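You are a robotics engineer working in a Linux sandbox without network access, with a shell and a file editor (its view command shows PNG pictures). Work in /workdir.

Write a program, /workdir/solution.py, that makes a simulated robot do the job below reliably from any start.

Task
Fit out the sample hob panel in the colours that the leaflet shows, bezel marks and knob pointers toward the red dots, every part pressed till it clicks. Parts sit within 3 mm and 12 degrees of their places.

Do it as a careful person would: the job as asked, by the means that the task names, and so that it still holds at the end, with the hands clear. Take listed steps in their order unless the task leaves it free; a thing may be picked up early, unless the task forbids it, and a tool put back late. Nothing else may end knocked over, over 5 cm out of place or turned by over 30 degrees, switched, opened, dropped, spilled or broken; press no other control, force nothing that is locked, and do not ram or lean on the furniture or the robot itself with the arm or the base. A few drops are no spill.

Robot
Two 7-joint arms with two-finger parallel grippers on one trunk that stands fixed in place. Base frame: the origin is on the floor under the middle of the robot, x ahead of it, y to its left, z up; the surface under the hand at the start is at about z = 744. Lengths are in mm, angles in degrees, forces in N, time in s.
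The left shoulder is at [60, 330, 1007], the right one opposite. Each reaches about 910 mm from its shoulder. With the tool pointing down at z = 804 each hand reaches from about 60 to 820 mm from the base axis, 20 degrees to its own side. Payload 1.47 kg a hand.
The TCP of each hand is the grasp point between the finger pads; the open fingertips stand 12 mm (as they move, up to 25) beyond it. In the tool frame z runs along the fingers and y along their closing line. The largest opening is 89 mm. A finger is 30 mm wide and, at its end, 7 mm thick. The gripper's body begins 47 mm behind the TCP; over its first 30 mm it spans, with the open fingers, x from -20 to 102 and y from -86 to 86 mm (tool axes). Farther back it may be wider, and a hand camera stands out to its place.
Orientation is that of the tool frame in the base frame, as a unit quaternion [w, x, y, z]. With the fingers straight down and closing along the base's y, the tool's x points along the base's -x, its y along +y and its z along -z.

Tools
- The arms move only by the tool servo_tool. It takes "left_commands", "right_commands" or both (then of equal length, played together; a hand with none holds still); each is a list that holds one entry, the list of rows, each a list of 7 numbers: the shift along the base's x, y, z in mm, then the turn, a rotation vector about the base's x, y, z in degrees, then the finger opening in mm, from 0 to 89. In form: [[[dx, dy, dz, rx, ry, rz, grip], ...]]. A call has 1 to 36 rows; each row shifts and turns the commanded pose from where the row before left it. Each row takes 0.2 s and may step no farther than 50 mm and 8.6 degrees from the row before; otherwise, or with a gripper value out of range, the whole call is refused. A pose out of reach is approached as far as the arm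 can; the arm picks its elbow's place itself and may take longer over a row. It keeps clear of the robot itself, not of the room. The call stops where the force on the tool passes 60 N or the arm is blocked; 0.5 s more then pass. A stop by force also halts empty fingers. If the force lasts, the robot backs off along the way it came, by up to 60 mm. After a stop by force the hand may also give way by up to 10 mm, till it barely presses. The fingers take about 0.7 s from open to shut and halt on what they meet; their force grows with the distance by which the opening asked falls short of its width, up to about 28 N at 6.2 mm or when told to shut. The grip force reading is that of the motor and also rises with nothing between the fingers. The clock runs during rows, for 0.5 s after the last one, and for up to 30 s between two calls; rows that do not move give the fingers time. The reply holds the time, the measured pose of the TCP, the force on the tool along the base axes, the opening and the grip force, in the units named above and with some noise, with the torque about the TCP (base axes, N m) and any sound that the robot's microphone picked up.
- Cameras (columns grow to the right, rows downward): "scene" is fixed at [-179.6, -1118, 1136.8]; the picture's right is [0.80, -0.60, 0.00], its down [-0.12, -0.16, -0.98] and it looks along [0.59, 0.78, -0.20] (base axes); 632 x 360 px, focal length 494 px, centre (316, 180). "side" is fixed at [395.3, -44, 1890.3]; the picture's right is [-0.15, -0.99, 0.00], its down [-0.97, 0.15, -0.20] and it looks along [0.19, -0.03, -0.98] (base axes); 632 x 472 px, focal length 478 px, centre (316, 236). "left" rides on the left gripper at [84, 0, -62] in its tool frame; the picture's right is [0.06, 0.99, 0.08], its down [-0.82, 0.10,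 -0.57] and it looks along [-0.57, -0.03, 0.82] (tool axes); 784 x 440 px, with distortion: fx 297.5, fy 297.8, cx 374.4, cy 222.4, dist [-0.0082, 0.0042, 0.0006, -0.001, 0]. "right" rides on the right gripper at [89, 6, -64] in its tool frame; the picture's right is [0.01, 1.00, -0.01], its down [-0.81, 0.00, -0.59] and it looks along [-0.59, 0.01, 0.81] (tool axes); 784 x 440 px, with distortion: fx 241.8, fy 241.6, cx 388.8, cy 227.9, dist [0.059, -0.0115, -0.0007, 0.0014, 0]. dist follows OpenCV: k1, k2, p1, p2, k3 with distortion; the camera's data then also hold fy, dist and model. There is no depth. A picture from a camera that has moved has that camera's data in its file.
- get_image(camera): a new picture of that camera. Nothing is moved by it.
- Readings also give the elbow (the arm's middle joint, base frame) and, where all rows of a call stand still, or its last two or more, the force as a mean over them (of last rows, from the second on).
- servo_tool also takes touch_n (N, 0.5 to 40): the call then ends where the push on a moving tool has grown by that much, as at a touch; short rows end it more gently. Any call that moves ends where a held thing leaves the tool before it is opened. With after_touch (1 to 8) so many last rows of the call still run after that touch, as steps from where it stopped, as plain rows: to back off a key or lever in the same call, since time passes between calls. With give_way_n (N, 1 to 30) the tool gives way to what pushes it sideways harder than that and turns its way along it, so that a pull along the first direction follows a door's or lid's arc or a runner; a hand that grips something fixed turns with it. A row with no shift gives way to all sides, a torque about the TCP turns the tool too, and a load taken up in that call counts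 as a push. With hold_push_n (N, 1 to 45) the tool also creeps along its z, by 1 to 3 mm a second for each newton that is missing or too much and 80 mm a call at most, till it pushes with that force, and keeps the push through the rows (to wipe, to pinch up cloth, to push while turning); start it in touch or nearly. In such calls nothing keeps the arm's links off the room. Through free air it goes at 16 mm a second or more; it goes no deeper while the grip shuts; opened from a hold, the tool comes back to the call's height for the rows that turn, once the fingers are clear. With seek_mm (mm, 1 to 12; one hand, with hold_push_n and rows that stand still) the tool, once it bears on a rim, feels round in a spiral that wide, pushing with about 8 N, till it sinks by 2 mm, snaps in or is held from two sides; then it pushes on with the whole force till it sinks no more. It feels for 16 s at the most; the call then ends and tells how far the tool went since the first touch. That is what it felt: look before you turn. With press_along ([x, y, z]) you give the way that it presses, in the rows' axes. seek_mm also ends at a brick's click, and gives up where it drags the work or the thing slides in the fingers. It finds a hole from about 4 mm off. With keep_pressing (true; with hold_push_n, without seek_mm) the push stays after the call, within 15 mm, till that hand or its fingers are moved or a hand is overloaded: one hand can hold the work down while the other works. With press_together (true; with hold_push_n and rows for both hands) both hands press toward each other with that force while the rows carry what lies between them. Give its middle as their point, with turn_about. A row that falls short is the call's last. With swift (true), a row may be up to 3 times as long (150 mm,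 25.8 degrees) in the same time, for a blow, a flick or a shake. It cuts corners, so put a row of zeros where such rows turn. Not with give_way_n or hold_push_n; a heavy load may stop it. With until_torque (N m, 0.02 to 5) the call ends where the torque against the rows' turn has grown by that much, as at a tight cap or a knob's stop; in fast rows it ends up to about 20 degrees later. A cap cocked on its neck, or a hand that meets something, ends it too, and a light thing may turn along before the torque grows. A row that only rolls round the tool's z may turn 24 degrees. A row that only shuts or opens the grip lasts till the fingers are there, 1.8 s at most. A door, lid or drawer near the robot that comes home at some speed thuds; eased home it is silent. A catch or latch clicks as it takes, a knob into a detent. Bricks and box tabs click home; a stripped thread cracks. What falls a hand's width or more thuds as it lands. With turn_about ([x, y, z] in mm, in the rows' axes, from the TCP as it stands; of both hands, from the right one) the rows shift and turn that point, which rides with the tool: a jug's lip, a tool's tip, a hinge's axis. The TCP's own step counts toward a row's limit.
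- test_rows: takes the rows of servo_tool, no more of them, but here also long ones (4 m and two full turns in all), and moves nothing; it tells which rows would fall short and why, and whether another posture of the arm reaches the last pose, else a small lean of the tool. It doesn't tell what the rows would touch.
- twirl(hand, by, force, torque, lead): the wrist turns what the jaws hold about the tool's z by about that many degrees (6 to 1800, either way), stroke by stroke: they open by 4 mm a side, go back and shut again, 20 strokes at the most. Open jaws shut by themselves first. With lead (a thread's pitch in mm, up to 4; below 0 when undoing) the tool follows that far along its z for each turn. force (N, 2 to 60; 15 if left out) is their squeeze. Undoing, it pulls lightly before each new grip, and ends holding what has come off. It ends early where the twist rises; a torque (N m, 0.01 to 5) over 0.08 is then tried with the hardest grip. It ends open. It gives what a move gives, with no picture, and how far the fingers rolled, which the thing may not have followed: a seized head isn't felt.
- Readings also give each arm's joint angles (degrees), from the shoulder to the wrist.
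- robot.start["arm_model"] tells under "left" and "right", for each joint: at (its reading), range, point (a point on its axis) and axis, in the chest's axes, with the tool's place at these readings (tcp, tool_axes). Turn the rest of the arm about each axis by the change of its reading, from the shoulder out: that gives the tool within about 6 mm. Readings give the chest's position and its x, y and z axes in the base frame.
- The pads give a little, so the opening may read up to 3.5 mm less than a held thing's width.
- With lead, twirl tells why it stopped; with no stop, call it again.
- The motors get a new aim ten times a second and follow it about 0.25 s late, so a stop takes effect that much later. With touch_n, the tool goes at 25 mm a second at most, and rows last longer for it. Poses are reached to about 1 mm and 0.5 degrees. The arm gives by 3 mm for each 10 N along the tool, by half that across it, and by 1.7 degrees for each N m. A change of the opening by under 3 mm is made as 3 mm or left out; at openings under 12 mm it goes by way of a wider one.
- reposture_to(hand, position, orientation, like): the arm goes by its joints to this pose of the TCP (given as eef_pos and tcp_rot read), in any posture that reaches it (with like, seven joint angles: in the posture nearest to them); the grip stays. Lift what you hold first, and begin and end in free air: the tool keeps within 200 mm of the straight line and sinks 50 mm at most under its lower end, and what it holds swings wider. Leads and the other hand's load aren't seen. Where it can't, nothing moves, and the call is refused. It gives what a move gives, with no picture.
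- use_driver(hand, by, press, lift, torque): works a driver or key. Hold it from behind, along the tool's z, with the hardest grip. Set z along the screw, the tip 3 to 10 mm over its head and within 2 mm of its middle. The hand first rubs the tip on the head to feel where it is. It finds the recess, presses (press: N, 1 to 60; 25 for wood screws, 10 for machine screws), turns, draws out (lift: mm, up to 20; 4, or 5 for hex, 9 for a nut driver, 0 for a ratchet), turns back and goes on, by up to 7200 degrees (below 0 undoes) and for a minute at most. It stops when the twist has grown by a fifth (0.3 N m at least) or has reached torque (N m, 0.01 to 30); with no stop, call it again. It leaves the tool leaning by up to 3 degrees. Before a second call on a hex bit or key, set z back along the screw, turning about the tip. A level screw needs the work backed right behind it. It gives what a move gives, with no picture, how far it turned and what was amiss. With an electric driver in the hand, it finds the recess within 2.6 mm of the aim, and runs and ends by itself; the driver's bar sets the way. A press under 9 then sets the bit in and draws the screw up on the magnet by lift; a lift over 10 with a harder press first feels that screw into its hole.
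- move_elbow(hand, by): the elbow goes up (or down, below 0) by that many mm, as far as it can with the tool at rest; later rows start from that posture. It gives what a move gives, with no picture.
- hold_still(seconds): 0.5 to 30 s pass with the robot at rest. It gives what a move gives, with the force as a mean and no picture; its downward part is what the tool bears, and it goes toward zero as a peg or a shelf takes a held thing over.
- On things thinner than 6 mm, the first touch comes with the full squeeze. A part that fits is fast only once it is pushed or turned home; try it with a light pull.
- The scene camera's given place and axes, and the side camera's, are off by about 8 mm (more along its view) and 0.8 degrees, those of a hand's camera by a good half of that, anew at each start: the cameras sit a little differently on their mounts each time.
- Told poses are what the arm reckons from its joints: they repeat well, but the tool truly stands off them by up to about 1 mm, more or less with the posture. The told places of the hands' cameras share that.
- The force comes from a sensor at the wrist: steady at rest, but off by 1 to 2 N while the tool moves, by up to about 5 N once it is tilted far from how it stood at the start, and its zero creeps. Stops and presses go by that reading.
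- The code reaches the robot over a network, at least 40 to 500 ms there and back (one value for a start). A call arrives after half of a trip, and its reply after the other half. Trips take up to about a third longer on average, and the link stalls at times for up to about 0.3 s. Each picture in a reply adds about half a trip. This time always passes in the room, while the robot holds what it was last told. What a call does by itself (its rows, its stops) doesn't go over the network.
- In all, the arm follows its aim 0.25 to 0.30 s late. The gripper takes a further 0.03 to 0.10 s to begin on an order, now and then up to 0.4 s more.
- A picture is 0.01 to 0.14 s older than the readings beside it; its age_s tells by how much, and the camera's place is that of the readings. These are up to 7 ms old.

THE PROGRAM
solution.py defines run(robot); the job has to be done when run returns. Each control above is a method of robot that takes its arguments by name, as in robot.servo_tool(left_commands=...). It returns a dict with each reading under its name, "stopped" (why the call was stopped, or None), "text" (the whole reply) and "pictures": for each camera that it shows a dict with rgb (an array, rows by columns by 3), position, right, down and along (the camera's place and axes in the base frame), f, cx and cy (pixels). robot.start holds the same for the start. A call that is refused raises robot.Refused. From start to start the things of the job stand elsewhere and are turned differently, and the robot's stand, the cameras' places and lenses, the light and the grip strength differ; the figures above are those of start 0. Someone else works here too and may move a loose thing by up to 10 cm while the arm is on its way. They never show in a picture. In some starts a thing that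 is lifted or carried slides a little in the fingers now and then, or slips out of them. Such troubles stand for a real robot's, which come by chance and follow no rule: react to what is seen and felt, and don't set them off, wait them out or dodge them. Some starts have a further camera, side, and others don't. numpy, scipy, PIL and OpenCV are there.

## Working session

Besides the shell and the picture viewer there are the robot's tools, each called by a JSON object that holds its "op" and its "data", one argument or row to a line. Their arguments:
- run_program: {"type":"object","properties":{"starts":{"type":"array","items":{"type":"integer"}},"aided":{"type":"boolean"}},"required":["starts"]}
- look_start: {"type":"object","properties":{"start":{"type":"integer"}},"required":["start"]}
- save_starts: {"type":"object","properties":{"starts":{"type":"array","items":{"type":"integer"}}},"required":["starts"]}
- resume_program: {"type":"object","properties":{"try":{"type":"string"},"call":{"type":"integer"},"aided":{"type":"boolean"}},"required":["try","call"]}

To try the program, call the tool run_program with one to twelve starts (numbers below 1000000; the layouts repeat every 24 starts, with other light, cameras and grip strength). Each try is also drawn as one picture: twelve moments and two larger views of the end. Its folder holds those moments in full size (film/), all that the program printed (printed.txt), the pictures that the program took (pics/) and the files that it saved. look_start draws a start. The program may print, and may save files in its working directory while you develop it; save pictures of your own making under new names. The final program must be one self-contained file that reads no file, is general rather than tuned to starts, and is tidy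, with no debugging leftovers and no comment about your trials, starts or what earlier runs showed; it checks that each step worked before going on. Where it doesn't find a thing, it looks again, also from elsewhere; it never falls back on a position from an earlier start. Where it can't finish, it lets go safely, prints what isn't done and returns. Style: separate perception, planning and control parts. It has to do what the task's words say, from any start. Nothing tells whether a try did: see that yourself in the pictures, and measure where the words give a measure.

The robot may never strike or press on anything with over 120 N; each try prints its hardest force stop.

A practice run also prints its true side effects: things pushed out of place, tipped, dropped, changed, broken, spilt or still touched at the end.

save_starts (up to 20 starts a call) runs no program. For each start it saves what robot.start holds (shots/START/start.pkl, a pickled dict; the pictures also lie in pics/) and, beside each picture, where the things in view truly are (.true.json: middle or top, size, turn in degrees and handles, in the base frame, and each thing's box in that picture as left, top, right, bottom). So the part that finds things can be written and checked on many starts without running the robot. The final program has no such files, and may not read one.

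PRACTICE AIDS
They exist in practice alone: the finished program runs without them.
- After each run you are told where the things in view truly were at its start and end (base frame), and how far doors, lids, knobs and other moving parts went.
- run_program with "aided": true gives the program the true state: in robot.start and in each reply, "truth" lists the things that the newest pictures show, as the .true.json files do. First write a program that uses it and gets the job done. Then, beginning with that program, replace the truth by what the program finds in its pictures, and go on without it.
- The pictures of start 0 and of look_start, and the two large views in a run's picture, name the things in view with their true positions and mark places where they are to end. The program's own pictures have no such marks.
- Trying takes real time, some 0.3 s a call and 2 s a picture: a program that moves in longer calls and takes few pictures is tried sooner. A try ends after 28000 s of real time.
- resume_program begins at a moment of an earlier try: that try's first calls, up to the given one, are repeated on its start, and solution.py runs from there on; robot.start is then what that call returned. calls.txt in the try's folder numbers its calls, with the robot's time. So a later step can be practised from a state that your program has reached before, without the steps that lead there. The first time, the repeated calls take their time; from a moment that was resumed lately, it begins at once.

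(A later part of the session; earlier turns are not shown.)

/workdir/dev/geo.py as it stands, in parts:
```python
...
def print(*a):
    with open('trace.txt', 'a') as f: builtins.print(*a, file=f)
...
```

```bash
cd /workdir
cat > dev/pics.py <<'EOF'
import json,glob,sys,numpy as np
run,x,y=sys.argv[1],float(sys.argv[2]),float(sys.argv[3])
for f in sorted(glob.glob(f'/workdir/runs/{run}*/pics/*_[lr]*.json')):
    d=json.load(open(f)); p=np.array(d['position']); a=np.array(d['along'])
    if np.hypot(p[0]-x,p[1]-y)<float(sys.argv[4]): print(f.split('/')[-1],p.round(),a.round(2))
EOF
python3 dev/pics.py 028_start288013 569 165 100; echo; python3 dev/pics.py 028_start192011 632 86 100; cat dev/lib.py
```

```text
008_left.json [ 566.  186. 1102.] [ 0.02  0.32 -0.95]
021_right.json [ 547.  106. 1070.] [ 0.04 -0.2  -0.98]
026_right.json [587. 158. 977.] [-0.08 -0.58 -0.81]
045_left.json [592.  78. 963.] [-0.07  0.02 -1.  ]
050_left.json [558. 156. 944.] [ 0.02 -0.56 -0.83]
081_left.json [542.  76. 870.] [ 0.21  0.52 -0.83]
123_left.json [487. 197. 864.] [-0.54  0.11 -0.83]
294_left.json [651. 122. 904.] [-0.47  0.3  -0.83]

018_right.json [ 564.   16. 1100.] [-0.   -0.31 -0.95]
029_right.json [558. 102. 958.] [-0.05 -0.02 -1.  ]
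031_right.json [621.  95. 914.] [-0.54  0.07 -0.84]
034_right.json [554.  28. 944.] [-0.12  0.53 -0.84]
038_left.json [ 620.  151. 1067.] [-0.04  0.08 -1.  ]
040_left.json [569. 130. 931.] [ 0.34  0.37 -0.86]
043_left.json [677. 120. 977.] [-0.3   0.4  -0.86]
109_left.json [666. 159. 883.] [-0.29  0.41 -0.86]
167_left.json [709. 120. 882.] [-0.45 -0.23 -0.86]
312_left.json [716.  92. 919.] [-0.5  -0.05 -0.86]
import glob, pickle, json, time, sys, os
exec(''.join(open(f).read() for f in sorted(glob.glob('/workdir/src/*.py'))))
np.set_printoptions(suppress=True, precision=2, linewidth=200)
def logs(d): return [pickle.load(open(f, 'rb')) for f in sorted(glob.glob(d + '/log*.pkl'))]
def mkview(l, cal=None):
    pic = dict(l['pic'])
    if pic['rgb'].ndim < 3: pic['rgb'] = cv2.imdecode(pic['rgb'], 1)
    v = View(pic, l['hand'], l['gap']); v.tcp, v.tool = l['p'], l['R']
    return v.corrected(*cal[l['hand']]) if cal else v
def calof(L): return {l['hand']: (l['err'], l['tint']) for l in L}
def mkworld(L, l=None):
    w = World(Panel(**L[-1]['panel']), Leaflet(**L[-1]['leaflet']))
    w.seats = [s for st in plan_steps(["black", "white", "red", "purple"], ["yellow", "blue", "white", "orange"]) for s in st]
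    for s in w.seats: s.filled = bool(l and l['filled']) and (s.kind.name, s.u) in l['filled']
    return w
KN = {'knob bezel': BEZEL, 'hob knob': KNOB, 'centre cap': CAP, 'timer lens': LENS, 'spark key': KEY}
def startviews(i):
    s = pickle.load(open(f'/workdir/shots/{i}/start.pkl', 'rb'))
    return [View(s['pictures'][h], h, np.array(s[h + '_eef_pos']), Rotation.from_quat(np.roll(s[h + '_tcp_rot'], -1)).as_matrix(), s[h + '_finger_gap']) for h in SIDE]
def bgr(a): return np.ascontiguousarray(np.clip(a, 0, 255).astype(np.uint8)[..., ::-1])
def sheet(ims, cols, out='/workdir/view/a.png'):
    ims = list(ims); h = max(i.shape[0] for i in ims); w = max(i.shape[1] for i in ims)
    ims = [cv2.copyMakeBorder(i, 0, h - i.shape[0], 0, w - i.shape[1], 0) for i in ims]
    while len(ims) % cols: ims.append(ims[0] * 0)
    cv2.imwrite(out, np.vstack([np.hstack(ims[r:r + cols]) for r in range(0, len(ims), cols)]))
def label(im, t, p=(2, 11), c=(0, 255, 255)): cv2.putText(im, str(t), (int(p[0]), int(p[1])), 0, .4, c, 1); return im
if os.path.exists('/workdir/view/a.png'): os.remove('/workdir/view/a.png')
def crop(v, p, w=100, h=80, f=1.7, img=None):
    c = v.project(p); im = v.rgb if img is None else img
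    return cv2.resize(bgr(cv2.getRectSubPix(np.float32(im), (2 * w, 2 * h), tuple(map(float, c)))), None, fx=f, fy=f)
```

```bash
cd /workdir && ls src dev && wc -l src/*.py solution.py
```

```text
dev:
base.py
build.sh
cal0.pkl
cam.py
chaos.py
chaos2.py
chaos3.py
cs.py
e2.py
e3.py
ed.py
exp.py
geo.py
inhand.py
ins.py
leafs.py
lib.py
m1.py
m2.py
m3.py
mont.py
pics.py
press.py
probe.py
sh.sh
show.py
solution_v1.py
solution_v2.py
summ.py
t1.py
t2.py
t3.py
t4.py
t5.py
t6.py
t7.py
t7.sh
t8.py
t9.py
tail.py
tb.sh
tr.sh
unused.py
vc.pkl
x1.py

src:
10_head.py
20_view.py
30_panel.py
40_leaflet.py
50_parts.py
55_stray.py
58_world.py
60_plan.py
70_control.py
80_job.py
   330 src/10_head.py
   129 src/20_view.py
   106 src/30_panel.py
    86 src/40_leaflet.py
   207 src/50_parts.py
   183 src/55_stray.py
   186 src/58_world.py
   425 src/60_plan.py
   212 src/70_control.py
   496 src/80_job.py
  2347 solution.py
  4707 total
```

```bash
cd /workdir && cat src/10_head.py src/50_parts.py src/58_world.py
```

```text
"""Fits out the sample hob panel: bezels, knobs, centre caps, spark key and timer lens.

The file has five parts: the model of the robot and the kit, perception, planning, control
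and the job itself. Lengths are in mm, angles in degrees, forces in N, places in the base frame.
"""

import contextlib
import copy
import functools
import itertools
import math
import time
from dataclasses import dataclass, field, replace

import cv2
import numpy as np
from scipy import ndimage
from scipy.optimize import least_squares, linear_sum_assignment, minimize
from scipy.spatial.transform import Rotation

# ======================================================================================
# Model: the robot, the kit and a little geometry
# ======================================================================================

UP = np.array([0.0, 0.0, 1.0])
SIDE = {"left": 1.0, "right": -1.0}
SHOULDER = {hand: np.array([60.0, 330.0 * side, 1007.0]) for hand, side in SIDE.items()}
ROUGH_TABLE_Z = 742.0
OPEN = 89.0

# The panel at scale 1. Its u runs from spindle 1 along the row, its v toward the red dots.
PANEL_HEIGHT = 22.0
PANEL_U = (-55.0, 360.0)
PANEL_V = 45.5
SPINDLE_U = (0.0, 70.0, 140.0, 210.0)
SPINDLE_HEIGHT = 21.0
TIMER_U = 280.0
TIMER_FRAME = (30.0, 20.0, 4.5)  # half its length, half its width, its height
STUD_U = 332.0
STUD = (STUD_U, 4.0, 11.0)  # a post: its u, its radius and its height
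BOSSES = [(u, 15.0, 8.0) for u in SPINDLE_U]
POSTS = [STUD, *BOSSES, *((u, 3.0, SPINDLE_HEIGHT) for u in SPINDLE_U)]
RED_DOTS = [(u, 35.55) for u in SPINDLE_U]
NUMERALS = [(-0.28, -36.66), (69.88, -36.42), (140.42, -36.18), (210.45, -36.06)]
PANEL_MARKS = np.array([(u, v, 0.0) for u, v in RED_DOTS + NUMERALS])

LEAFLET_SLOPE = 55.0
LEAFLET_HEIGHT = 275.0


@dataclass(frozen=True)
class Kind:
    """A sort of part, at scale 1."""

    name: str
    sections: tuple      # (radius, from height, to height); for the lens, half of its width
    grip_height: float   # of the fingertips over its foot
    top_grip: float      # how much of it a second hand takes, from its top
    seat_height: float   # of its foot over the panel's plate once it has clicked
    lead_in: float       # from meeting its seat's rim down to there
    rests: tuple         # the tilts at which it can lie on a level top
    press_gap: float = 0.0  # finger opening that bears on its top
    length: float = 0.0  # of a part that isn't round
    pointed: bool = False

    @property
    def height(self):
        return self.sections[-1][2]

    @property
    def width(self):
        return 2 * self.sections[-1][0]

    @property
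    def foot_width(self):
        return 2 * self.sections[0][0]

    @property
    def radius(self):
        return math.hypot(max(self.width, self.foot_width), self.length) / 2


BEZEL = Kind("bezel", ((27.0, 0.0, 9.0),), grip_height=1.0, top_grip=10.0, seat_height=0.0,
             lead_in=8.0, rests=(0, 90, 180), press_gap=30.0, pointed=True)
KNOB = Kind("knob", ((20.5, 0.0, 2.0), (16.5, 2.0, 25.8)), grip_height=7.0, top_grip=15.0,
            seat_height=9.0, lead_in=12.0, rests=(0, 90, 100, 180), pointed=True)
CAP = Kind("cap", ((10.0, 0.0, 7.0), (13.2, 7.0, 12.3)), grip_height=5.0, top_grip=5.0,
           seat_height=28.1, lead_in=6.7, rests=(0, 65, 90, 180))
KEY = Kind("spark key", ((11.0, 0.0, 17.2),), grip_height=3.0, top_grip=8.0, seat_height=0.0,
           lead_in=11.5, rests=(0, 90, 180))
LENS = Kind("timer lens", ((17.0, 0.0, 15.0),), grip_height=5.0, top_grip=11.0, seat_height=0.5,
            lead_in=4.5, rests=(0, 90), length=52.0)
KNOB_POINTER = (20.3, 2.0)  # how far it stands out from the axis, and half its width
BEZEL_BORE = 15.3
CLICK_TRAVEL = 1.3  # a part rests that much higher in its seat until it is pressed

# Hue in degrees; None for the colours that have none.
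KNOB_COLOURS = {"black": None, "white": None, "red": 3.0, "purple": 263.0}
CAP_COLOURS = {"white": None, "yellow": 51.0, "orange": 23.0, "blue": 221.0}


def wrap(angle, period=360.0):
    return (angle + period / 2) % period - period / 2


def heading(vector):
    return math.degrees(math.atan2(vector[1], vector[0]))


def direction(angle):
    """The level unit vector, or vectors, at a heading."""
    angle = np.radians(angle)
    return np.stack([np.cos(angle), np.sin(angle), np.zeros_like(angle)], axis=-1)


def turn(axis, angle):
    """The matrix of a turn about the base's "x", "y" or "z"."""
    first, second = {"x": (1, 2), "y": (2, 0), "z": (0, 1)}[axis]
    matrix = np.eye(3)
    matrix[first, first] = matrix[second, second] = math.cos(math.radians(angle))
    matrix[second, first] = math.sin(math.radians(angle))
    matrix[first, second] = -matrix[second, first]
    return matrix


def turn_by(vector):
    return Rotation.from_rotvec(vector, degrees=True).as_matrix()


def turn_between(before, after):
    return Rotation.from_matrix(after @ before.T).as_rotvec(degrees=True)


def at_height(point, z):
    return np.array([point[0], point[1], z], float)


def level_distance(a, b):
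    return math.hypot(a[0] - b[0], a[1] - b[1])


def box_corners(xs, ys, zs):
    return np.array(list(itertools.product(xs, ys, zs)), float)


def level_grid(xs, ys, z=0.0):
    """Points of a level plane, laid out as a picture: x along its rows, y down its columns."""
    x, y = np.meshgrid(xs, ys)
    return np.stack([x, y, np.full(x.shape, z)], axis=-1)


def rim(radius, z):
    return radius * direction(np.arange(0.0, 360.0, 10.0)) + z * UP


def post_points(u, radius, height):
    return np.vstack([rim(radius, 0.0), rim(radius, height)])[::3] + [u, 0.0, 0.0]


@functools.lru_cache(maxsize=None)
def pieces(kind):
    """The convex pieces of an upright part at scale 1, as points, with its foot at the origin."""
    if kind.length:
        return np.array([box_corners((-kind.length / 2, kind.length / 2), (-half, half), heights)
                         for half, *heights in kind.sections])
    return np.array([np.vstack([rim(radius, low), rim(radius, high)])
                     for radius, low, high in kind.sections])


def tool_axes(yaw, lean=0.0):
    """The tool with its camera side at the heading yaw and its fingers leaning that way."""
    return turn("z", yaw) @ turn("y", -lean) @ np.diag([1.0, -1.0, -1.0])


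def tip_length(gap):
    """How far the fingertips stand beyond the TCP; they swing on links of 55 mm."""
    return math.sqrt(55.0 ** 2 - (gap / 2 - 9.0) ** 2) - 30.0


def finger_points(gap, columns=(-15.0, 15.0), depths=(0.0, 72.0)):
    """For each finger, a wedge, points on its faces in the tool frame, at depths from its tip."""
    x, depth, outer = box_corners(columns, depths, (0.0, 1.0)).T
    y = gap / 2 + outer * (7.2 + 0.4 * depth)
    return [np.column_stack([x, side * y, tip_length(gap) - depth]) for side in (-1.0, 1.0)]


@dataclass
class Panel:
    origin: np.ndarray  # the foot of spindle 1 on the plate
    yaw: float          # heading of u
    scale: float = 1.0  # of the whole kit

    def to_base(self, points):
        return self.origin + self.scale * np.asarray(points, float) @ turn("z", self.yaw).T

    def from_base(self, points):
        return (np.asarray(points, float) - self.origin) @ turn("z", self.yaw) / self.scale

    @property
    def table_z(self):
        return self.origin[2] - self.scale * PANEL_HEIGHT

    @property
    def middle(self):
        return self.to_base([np.mean(PANEL_U), 0.0, 0.0])

    @property
    def dots_heading(self):
        return self.yaw + 90.0

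    @property
    def body(self):
        return self.to_base(box_corners(PANEL_U, (-PANEL_V, PANEL_V), (-PANEL_HEIGHT, 0.0)))

    @property
    def plate(self):
        return self.body[1::2]

    @property
    def details(self):
        """Its dots, its numerals, its words and the key's stud, each by its corners."""
        marks = box_corners((-4.5, 4.5), (-5.5, 5.5), (0.0,)) + PANEL_MARKS[:, None]
        words = box_corners((TIMER_U - 26.0, PANEL_U[1]), (-43.0, -29.0), (0.0,))
        return [*map(self.to_base, (*marks, words)), self.stud]

    @property
    def stud(self):
        return self.to_base(post_points(*STUD))

    @property
    def bosses(self):
        return [self.to_base(post_points(*boss)) for boss in BOSSES]

    @property
    def black_pieces(self):
        """Its walls, its timer and its bosses, each by its corners."""
        edges = self.body.reshape(4, 2, 3)
        walls = [np.vstack(edges[[a, b]]) for a, b in ((0, 1), (1, 3), (3, 2), (2, 0))]
        timer = box_corners((-1.0, 1.0), (-1.0, 1.0), (0.0, 1.0)) * TIMER_FRAME + [TIMER_U, 0.0, 0.0]
        return [*walls, self.to_base(timer), *self.bosses]


@dataclass
class Leaflet:
    foot: np.ndarray  # the middle of its lower edge
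    yaw: float        # the heading in which it is read, left to right
    width: float

    @property
    def axes(self):
        """To the right, up the sheet and out of it."""
        return turn("z", self.yaw) @ turn("x", LEAFLET_SLOPE)

    def to_base(self, points):
        return self.foot + np.asarray(points, float) @ self.axes.T

    def from_base(self, points):
        return (np.asarray(points, float) - self.foot) @ self.axes

    @property
    def corners(self):
        """Of the sheet with a margin round it."""
        half, length = self.width / 2 + 12.0, LEAFLET_HEIGHT / math.sin(math.radians(LEAFLET_SLOPE))
        return self.to_base(box_corners((-half, half), (-4.0, length + 30.0), (0.0,)))

    @property
    def chart(self):
        """The middle of the drawing 'from above'."""
        return self.to_base([0.30 * self.width, 0.17 * self.width, 0.0])


@dataclass(eq=False)
class Part:
    kind: Kind
    foot: np.ndarray     # the point under its middle, as low as it reaches
    colour: str = ""
    angle: float = None  # heading of its mark or long side; if it is tipped, of its top
    tilt: float = 0.0    # 0 when upright, 180 when upside down
    spin: float = 0.0    # of a tipped part about its own axis
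    score: float = 0.0   # how well the pictures matched
    hue: float = None
    inspected: bool = False  # whether its pose comes from close views from several sides

    @property
    def name(self):
        return f"{self.colour} {self.kind.name}".strip()

    @property
    def tipped(self):
        return 0.0 < self.tilt < 180.0

    @property
    def axes(self):
        return turn("z", self.angle or 0.0) @ turn("y", self.tilt) @ turn("z", self.spin)

    @property
    def look(self):
        """The sort of surface that it shows to a camera."""
        looks = {"white": "ivory", "black": "dim", "blue": "cool", "purple": "cool"}
        return {BEZEL: "grey", KEY: "dim"}.get(self.kind) or looks.get(self.colour, "warm")

    def shape(self, scale):
        """Its convex pieces as it lies, from its middle."""
        return scale * (pieces(self.kind) - self.kind.height / 2 * UP) @ self.axes.T

    def middle(self, scale):
        return self.foot - self.shape(scale)[..., 2].min() * UP


def overlap(a, b):
    """Whether two parts are too near each other to be both there."""
    return level_distance(a.foot, b.foot) < 0.4 * (a.kind.width + b.kind.width)


class Trouble(Exception):
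    """A step did not work."""


class Gone(Trouble):
    """A part is no longer where it stood."""


class NoClick(Trouble):
    """A part that rests in its seat doesn't click under the hardest press."""


class OutOfReach(Trouble):
    """An arm fell short of a stance."""


# ---- The loose parts ------------------------------------------------------------------

GOOD_MATCH = 0.55
MARK_REDNESS = 0.035


class Patch:
    """A small square of a level plane as one view shows it, on which outlines can be drawn."""

    def __init__(self, view, centre, reach, step):
        self.view, self.centre, self.step = view, centre, step
        self.half = int(reach / step)
        span = np.arange(-self.half, self.half + 1) * step
        pixels = view.project(centre + level_grid(span, span))
        self.pixels = np.clip(pixels, -10, 4000).astype(np.float32)

    def sample(self, image):
        return cv2.remap(image, self.pixels, None, cv2.INTER_LINEAR)

    def outline(self, points):
        """The mask of what a convex solid through these points covers."""
        rays = points - self.view.position
        hits = self.view.position + rays * (self.centre[2] - self.view.position[2]) / rays[:, 2:]
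        mask = np.zeros(self.pixels.shape[:2], np.uint8)
        fill_hull(mask, (hits - self.centre)[:, :2] / self.step + self.half)
        return mask

    def around(self, mask, width):
        return cv2.dilate(mask, disc(width / self.step)) - mask

    def mean_under(self, mask, layer, seen, play):
        """The layer's mean under the mask for each shift within the play, and the share seen."""
        n = int(play / self.step)
        kernel = np.float32(mask[n:-n, n:-n])
        total = cv2.matchTemplate(layer * seen, kernel, cv2.TM_CCORR)
        count = cv2.matchTemplate(seen, kernel, cv2.TM_CCORR)
        return total / np.maximum(count, 1.0), count / max(kernel.sum(), 1.0)

    def best_shift(self, scores):
        """The best score and its shift, between the steps."""
        top = scores.max()
        row, column = ndimage.center_of_mass(np.maximum(scores - top + 0.015, 0.0))
        middle = scores.shape[0] // 2
        return float(top), np.array([column - middle, row - middle, 0.0]) * self.step


def surface_layers(hues):
    """For each look that a part can have, how much each pixel fits it."""
    dim = hues.dark + hues.grey - hues.pale
    return {"grey": hues.grey, "ivory": hues.ivory, "dim": dim, "warm": hues.warm, "cool": hues.cool,
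            "ringed": dim + hues.warm, "amber": hues.warm * (1 - hues.red * 0.4) + 0.8 * hues.pale}


LOOKS = {"grey": (BEZEL, KNOB, CAP), "dim": (KNOB,), "warm": (KNOB, CAP), "cool": (KNOB, CAP),
         "ringed": (KEY,), "amber": (LENS,)}


def top_circles(part, scale, radii):
    """Points on a part's top, a degree apart on circles round its axis."""
    circles = np.reshape(radii, (-1, 1, 1)) * direction(np.arange(360.0))
    return part.middle(scale) + scale * (circles + part.kind.height / 2 * UP) @ part.axes.T


def bezel_redness(view, part, scale):
    """For each degree round a bezel's top, how much redder it is than its surroundings."""
    rgb = view.sample(view.rgb, top_circles(part, scale, np.linspace(19.0, 24.5, 8)))
    redness = (rgb[..., 0] - rgb[..., 1]) / (rgb[..., 0] + 20.0)
    redness = ndimage.gaussian_filter1d(redness.mean(axis=0), 4, mode="wrap")
    return redness - ndimage.median_filter(redness, 75, mode="wrap")


class PartFinder:
    """Matches the outlines of the kit's parts against one view."""

    def __init__(self, view, scale, hidden=()):
        self.view, self.scale = view, scale
        self.hues = Hues(view)
        self.layers = surface_layers(self.hues)
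        self.seen = self.hues.seen * view.cover(hidden, 2)

    def blobs(self, look, grid, allowed, step):
        """The middles of the patches of one look that are wide enough to be a part."""
< truncated lines 413-424 >
....radius + 8 + play, step)
        seen, layer = patch.sample(self.seen), patch.sample(self.layers[look])

        def outline(points):
            return patch.outline(foot + scale * points)

        def contrast(inside, outside, values):
            fill, share = patch.mean_under(inside, values, seen, play)
            spill, _ = patch.mean_under(outside, values, seen, play)
            return (fill - spill) * ramp(share, 0.3, 0.7)

        results = []
        for angle in angles:
            points = np.vstack(pieces(kind)) @ turn("z", angle).T
            inside = whole = outline(points)
            outside = patch.around(whole, 4.0)
            if kind in (BEZEL, LENS):
                inside = outline(points[points[:, 2] > kind.height / 2])
                outside = patch.around(inside, 4.0)
            if kind is BEZEL:
                bore = outline(rim(BEZEL_BORE, kind.height))
                inside, outside = inside - bore, outside + bore
            if kind is LENS:
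                outside = patch.around(whole, 4.0)
            scores = contrast(inside, outside, layer)
            if kind is KEY:
                ring = outline(rim(7.3, kind.height)) - outline(rim(4.8, kind.height))
                marked = contrast(ring, whole - ring, patch.sample(self.hues.warm))
                scores = (0.7 * scores + 0.4 * marked) * ramp(marked, 0.05, 0.25)
            results.append((*patch.best_shift(scores), angle, inside))
        score, shift, angle, inside = max(results, key=lambda result: result[0])
        weight = (inside * layer * seen)[..., None] + 1e-9
        colour = (patch.sample(self.view.rgb) * weight).sum(axis=(0, 1)) / weight.sum()
        return Part(kind, foot + shift, angle=angle, score=score), colour

    def identify(self, kind, look, foot, palette):
        """The part of this kind and look near a point, or None."""
        part, _ = self.match(kind, look, foot, np.arange(0.0, 180.0, 15.0) if kind.length else [0.0],
                             12.0, 1.2)
        if part.score < GOOD_MATCH - 0.12:
            return None
        angles = part.angle + np.arange(-9.0, 9.1, 1.5) if kind.length else [0.0]
        part, colour = self.match(kind, look, part.foot, angles, 3.0, 0.5)
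        names = palette.get(kind, {})
        if names and look in ("grey", "dim"):
            part.colour = "white" if look == "grey" else "black"
        elif names:
            part.hue = hue_of(colour)
            part.colour = min((name for name in names if names[name] is not None),
                              key=lambda name: abs(wrap(names[name] - part.hue)))
        return part if part.score >= GOOD_MATCH else None

    def find_all(self, table_z, on_table, palette):
        """All upright parts that the view shows well on the part of the table that is asked for."""
        step, height = 2.0, self.view.position[2] - table_z
        span = np.arange(-1.5 * height, 1.5 * height, step)
        grid = at_height(self.view.position, table_z + 12.0) + level_grid(span, span)
        allowed = on_table(grid) & (np.hypot(span[:, None], span) < 1.5 * height)
        candidates = [self.identify(kind, look, at_height(blob, table_z), palette)
                      for look, kinds in LOOKS.items()
                      for blob in self.blobs(look, grid, allowed, step) for kind in kinds]
        parts = []
        for part in sorted(filter(None, candidates), key=lambda p: -p.score - p.kind.radius / 100):
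            if not any(overlap(part, other) for other in parts):
                parts.append(part)
        return [replace(part, angle=self.mark_angle(part)) if part.kind.pointed else part
                for part in parts if self.shows(part)]

    def shows(self, part):
        """Whether the part's place and a margin round it lie in plain sight."""
        if level_distance(part.foot, self.view.position) > 1.3 * (self.view.position - part.foot)[2]:
            return False
        edge = part.foot + self.scale * rim(part.kind.radius + 4, part.kind.height / 2)
        return self.view.sample(self.hues.seen, edge[None]).mean() > 0.85

    def is_bare(self, part):
        """Whether the view shows nothing but table where the part should be."""
        inside = part.middle(self.scale) + 0.8 * part.shape(self.scale)
        bare = self.view.sample(self.hues.table * self.seen, inside)
        return self.shows(part) and bare.mean() > 0.85

    def mark_angle(self, part):
        return self.bezel_mark(part) if part.kind is BEZEL else self.knob_pointer(part)

    def bezel_mark(self, part):
        """The heading of the red triangle on a bezel's top, or None."""
        redness = bezel_redness(self.view, replace(part, angle=0.0), self.scale)
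        return float(redness.argmax()) if redness.max() > MARK_REDNESS else None

    def knob_pointer(self, part):
        """The heading of a knob's pointer, which is dark on the white knob and else white."""
        patch = Patch(self.view, part.foot + self.scale * KNOB.height * UP, 44.0, 0.5)
        if part.colour == "white":
            layer = ramp(self.hues.level, -0.1, -0.5) * (1 - self.hues.table)
        else:
            layer = self.hues.pale
        skirt, body = (patch.outline(part.foot + self.scale * piece) for piece in pieces(KNOB))
        on_green = patch.sample(self.hues.table)[patch.around(skirt | body, 4.0) > 0].mean() > 0.7
        evidence = patch.sample((layer - 0.3) * self.hues.seen) * (skirt | body | on_green)
        end, half = KNOB_POINTER
        rib = box_corners((KNOB.width / 2, end), (-half, half), (4.0, 26.4))
        tab = box_corners((14.0, end), (-half, half), (26.4,))
        toward_camera = heading(self.view.position - part.foot)
        angles, scores = np.arange(0.0, 360.0, 1.5), []
        for angle in angles:
            side, top = (patch.outline(part.foot + self.scale * corners @ turn("z", angle).T)
                         for corners in (rib, tab))
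            if abs(wrap(angle - toward_camera)) > 90:
                side &= 1 - body
            scores.append((evidence * (side | top)).sum() + (evidence * top).sum())
        scores = ndimage.gaussian_filter1d(scores, 1.0, mode="wrap") * patch.step ** 2
        return float(angles[scores.argmax()]) if scores.max() > 2 else None


# ---- What is known of the table -------------------------------------------------------


@dataclass(eq=False)
class Seat:
    kind: Kind
    u: float
    colour: str = ""
    under: "Seat" = None  # the seat whose part has to be fitted first
    filled: bool = False
    clicked: bool = False
    troubles: int = 0

    @property
    def name(self):
        place = f" at place {SPINDLE_U.index(self.u) + 1}" if self.u in SPINDLE_U else ""
        return f"{self.colour} {self.kind.name}{place}".strip()


@dataclass
class World:
    panel: Panel
    leaflet: Leaflet
    parts: list = field(default_factory=list)  # the loose ones
    seats: list = field(default_factory=list)
    failed_grasps: list = field(default_factory=list)
    palette: dict = field(default_factory=lambda: {KNOB: dict(KNOB_COLOURS), CAP: dict(CAP_COLOURS)})

    @property
    def scale(self):
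        return self.panel.scale

    @property
    def table_z(self):
        return self.panel.table_z

    def seated(self, seat):
        """A seat's part as it is to end."""
        angle = self.panel.yaw if seat.kind.length else self.panel.dots_heading
        return Part(seat.kind, self.panel.to_base([seat.u, 0.0, seat.kind.seat_height]), seat.colour,
                    angle)

    def loosely_seated(self, part):
        """The part as it would rest in each of the empty seats for its kind."""
        homes = [self.seated(seat) for seat in self.seats if seat.kind is part.kind and not seat.filled]
        return [replace(home, foot=home.foot + CLICK_TRAVEL * UP, colour=part.colour) for home in homes]

    def lies_low(self, part):
        return part.foot[2] < self.table_z + 1.0

    def lies_well(self, part):
        return not part.tilt and self.lies_low(part)

    def parts_for(self, seat):
        return [part for part in self.parts if (part.kind, part.colour) == (seat.kind, seat.colour)]

    def things(self):
        """The loose and the fitted parts."""
        return self.parts + [self.seated(seat) for seat in self.seats if seat.filled]

    def on_table(self, points):
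        """Which points lie on the work table, in front of the leaflet or beside it."""
        along, behind, _ = np.moveaxis((points - self.leaflet.foot) @ turn("z", self.leaflet.yaw),
                                       -1, 0)
        beside = np.abs(along) > self.leaflet.width / 2
        return ((behind < np.where(beside, 120.0, 0.0)) & (points[..., 0] > 270.0)
                & (np.linalg.norm((points - self.panel.middle)[..., :2], axis=-1) < 680.0))

    def solids(self, parts):
        """These parts' convex pieces, each by a few of its points."""
        return [part.middle(self.scale) + piece[::len(piece) // 24 or 1]
                for part in parts for piece in part.shape(self.scale)]

    def fixtures(self):
        """The panel, what is on it and the leaflet, as convex solids that hide the table."""
        fitted = [self.seated(seat) for seat in self.seats if seat.filled]
        return [self.panel.body, self.leaflet.corners, *self.solids(fitted)]

    def lookalikes(self, look):
        """The known things that may have a look, as convex solids; any part can glare."""
        solids = self.solids([part for part in self.things() if part.look == look
                              or (look in ("grey", "ivory") and part in self.parts)])
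        of_panel = {"dim": self.panel.black_pieces, "ivory": [self.panel.stud]}
        return [self.leaflet.corners, *solids, *of_panel.get(look, [])]

    def clearance(self, points, ignore=None):
        """The distance of each point from the nearest thing on the table."""
        def apart(*gaps):
            gaps = np.array(gaps)
            return np.linalg.norm(np.maximum(gaps, 0.0), axis=0) + np.minimum(gaps.max(axis=0), 0.0)

        u, v, w = self.panel.from_base(points).T
        distances = [apart(PANEL_U[0] - u, u - PANEL_U[1], np.abs(v) - PANEL_V, w),
                     apart(np.abs(u - TIMER_U) - TIMER_FRAME[0], np.abs(v) - TIMER_FRAME[1],
                           w - TIMER_FRAME[2]),
                     *(apart(np.hypot(u - at, v) - radius, w - top) for at, radius, top in POSTS)]
        for part in self.things():
            if part is not ignore:
                x, y, z = ((points - part.middle(self.scale)) @ part.axes / self.scale).T
                z = z + part.kind.height / 2
                for radius, low, high in part.kind.sections:
                    sides = ([np.abs(x) - part.kind.length / 2, np.abs(y) - radius]
                             if part.kind.length else [np.hypot(x, y) - radius])
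                    distances.append(apart(*sides, low - z, z - high))
                if part.kind is KNOB:
                    distances.append(apart(-x, x - KNOB_POINTER[0], np.abs(y) - KNOB_POINTER[1], -z,
                                           z - KNOB.height))
        across, _, out = self.leaflet.from_base(points).T
        return np.minimum(self.scale * np.min(distances, axis=0),
                          apart(np.abs(across) - self.leaflet.width / 2, out) - 5.0)

    def gap_round(self, part):
        """How far a part is from touching anything but the table."""
        walls = np.linspace(*np.split(part.shape(self.scale), 2, axis=1), 7).reshape(-1, 3)
        return self.clearance(part.middle(self.scale) + walls, part).min()

    def near_panel(self, points, margin):
        """Whether any of the points lies over the panel or within a margin of it."""
        u, v, _ = self.panel.from_base(points).T
        return bool(np.any((u > PANEL_U[0] - margin) & (u < PANEL_U[1] + margin)
                           & (np.abs(v) < PANEL_V + margin)))

    def free_height(self, start, end, radius=60.0):
        """The top of the highest thing near the straight way between two points."""
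        way = np.linspace(start, end, 40)
        tops = [self.table_z + self.scale * KNOB.height]
        if self.near_panel(way, radius):
            tops.append(self.panel.origin[2] + self.scale * SPINDLE_HEIGHT)
        for part in self.things():
            if np.linalg.norm((way - part.foot)[:, :2], axis=1).min() < part.kind.radius + radius:
                tops.append(2 * part.middle(self.scale)[2] - part.foot[2])
        return max(tops)

    def observe(self, view):
        """Takes in what a view shows of the upright loose parts, and returns the parts seen."""
        finder = PartFinder(view, self.scale, self.fixtures())
        seen = finder.find_all(self.table_z, self.on_table, self.palette)
        kept = []
        for old in self.parts:
            rivals = [new for new in seen if overlap(new, old)]
            if rivals and (old.tilt or all(new.name != old.name and new.score < old.score
                                           for new in rivals)):
                seen = [new for new in seen if new not in rivals]
                kept.append(old)
            elif not rivals and not finder.is_bare(old):
                kept.append(old)
        self.parts = kept + seen
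        return seen

    def learn_hues(self):
        """Names the yellow and the orange cap by comparing them, and keeps their hues."""
        caps = [part for part in self.parts if part.kind is CAP and part.look == "warm"]
        caps = sorted(sorted(caps, key=lambda cap: -cap.score)[:2], key=lambda cap: wrap(cap.hue))
        if len(caps) == 2 and wrap(caps[1].hue - caps[0].hue) > 15.0:
            for cap, colour in zip(caps, ("orange", "yellow")):
                cap.colour, self.palette[CAP][colour] = colour, cap.hue

    def needed(self, name):
        return sum(not seat.filled and self.seated(seat).name == name for seat in self.seats)

    def lacks(self, seat):
        return len(self.parts_for(seat)) < self.needed(self.seated(seat).name)

    def take_unaccounted(self, wanted, known):
        """Drops and returns the sightings that may be the wanted part, as no other is missed."""
        def trust(part):
            return any(overlap(part, old) for old in known), part.score

        kept, dropped = [], []
        for part in sorted(self.parts, key=trust, reverse=True):
            room = self.needed(part.name) - sum(other.name == part.name for other in kept)
            if part.name == wanted.name:
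                room = (room - 1) * trust(part)[0]
            (kept if room > 0 else dropped).append(part)
        self.parts = kept
        return dropped

    def forget(self, part):
        self.parts = [other for other in self.parts
                      if other is not part and not (overlap(other, part) and other.look == part.look)]

    def add(self, part):
        self.forget(part)
        self.parts.append(part)
```

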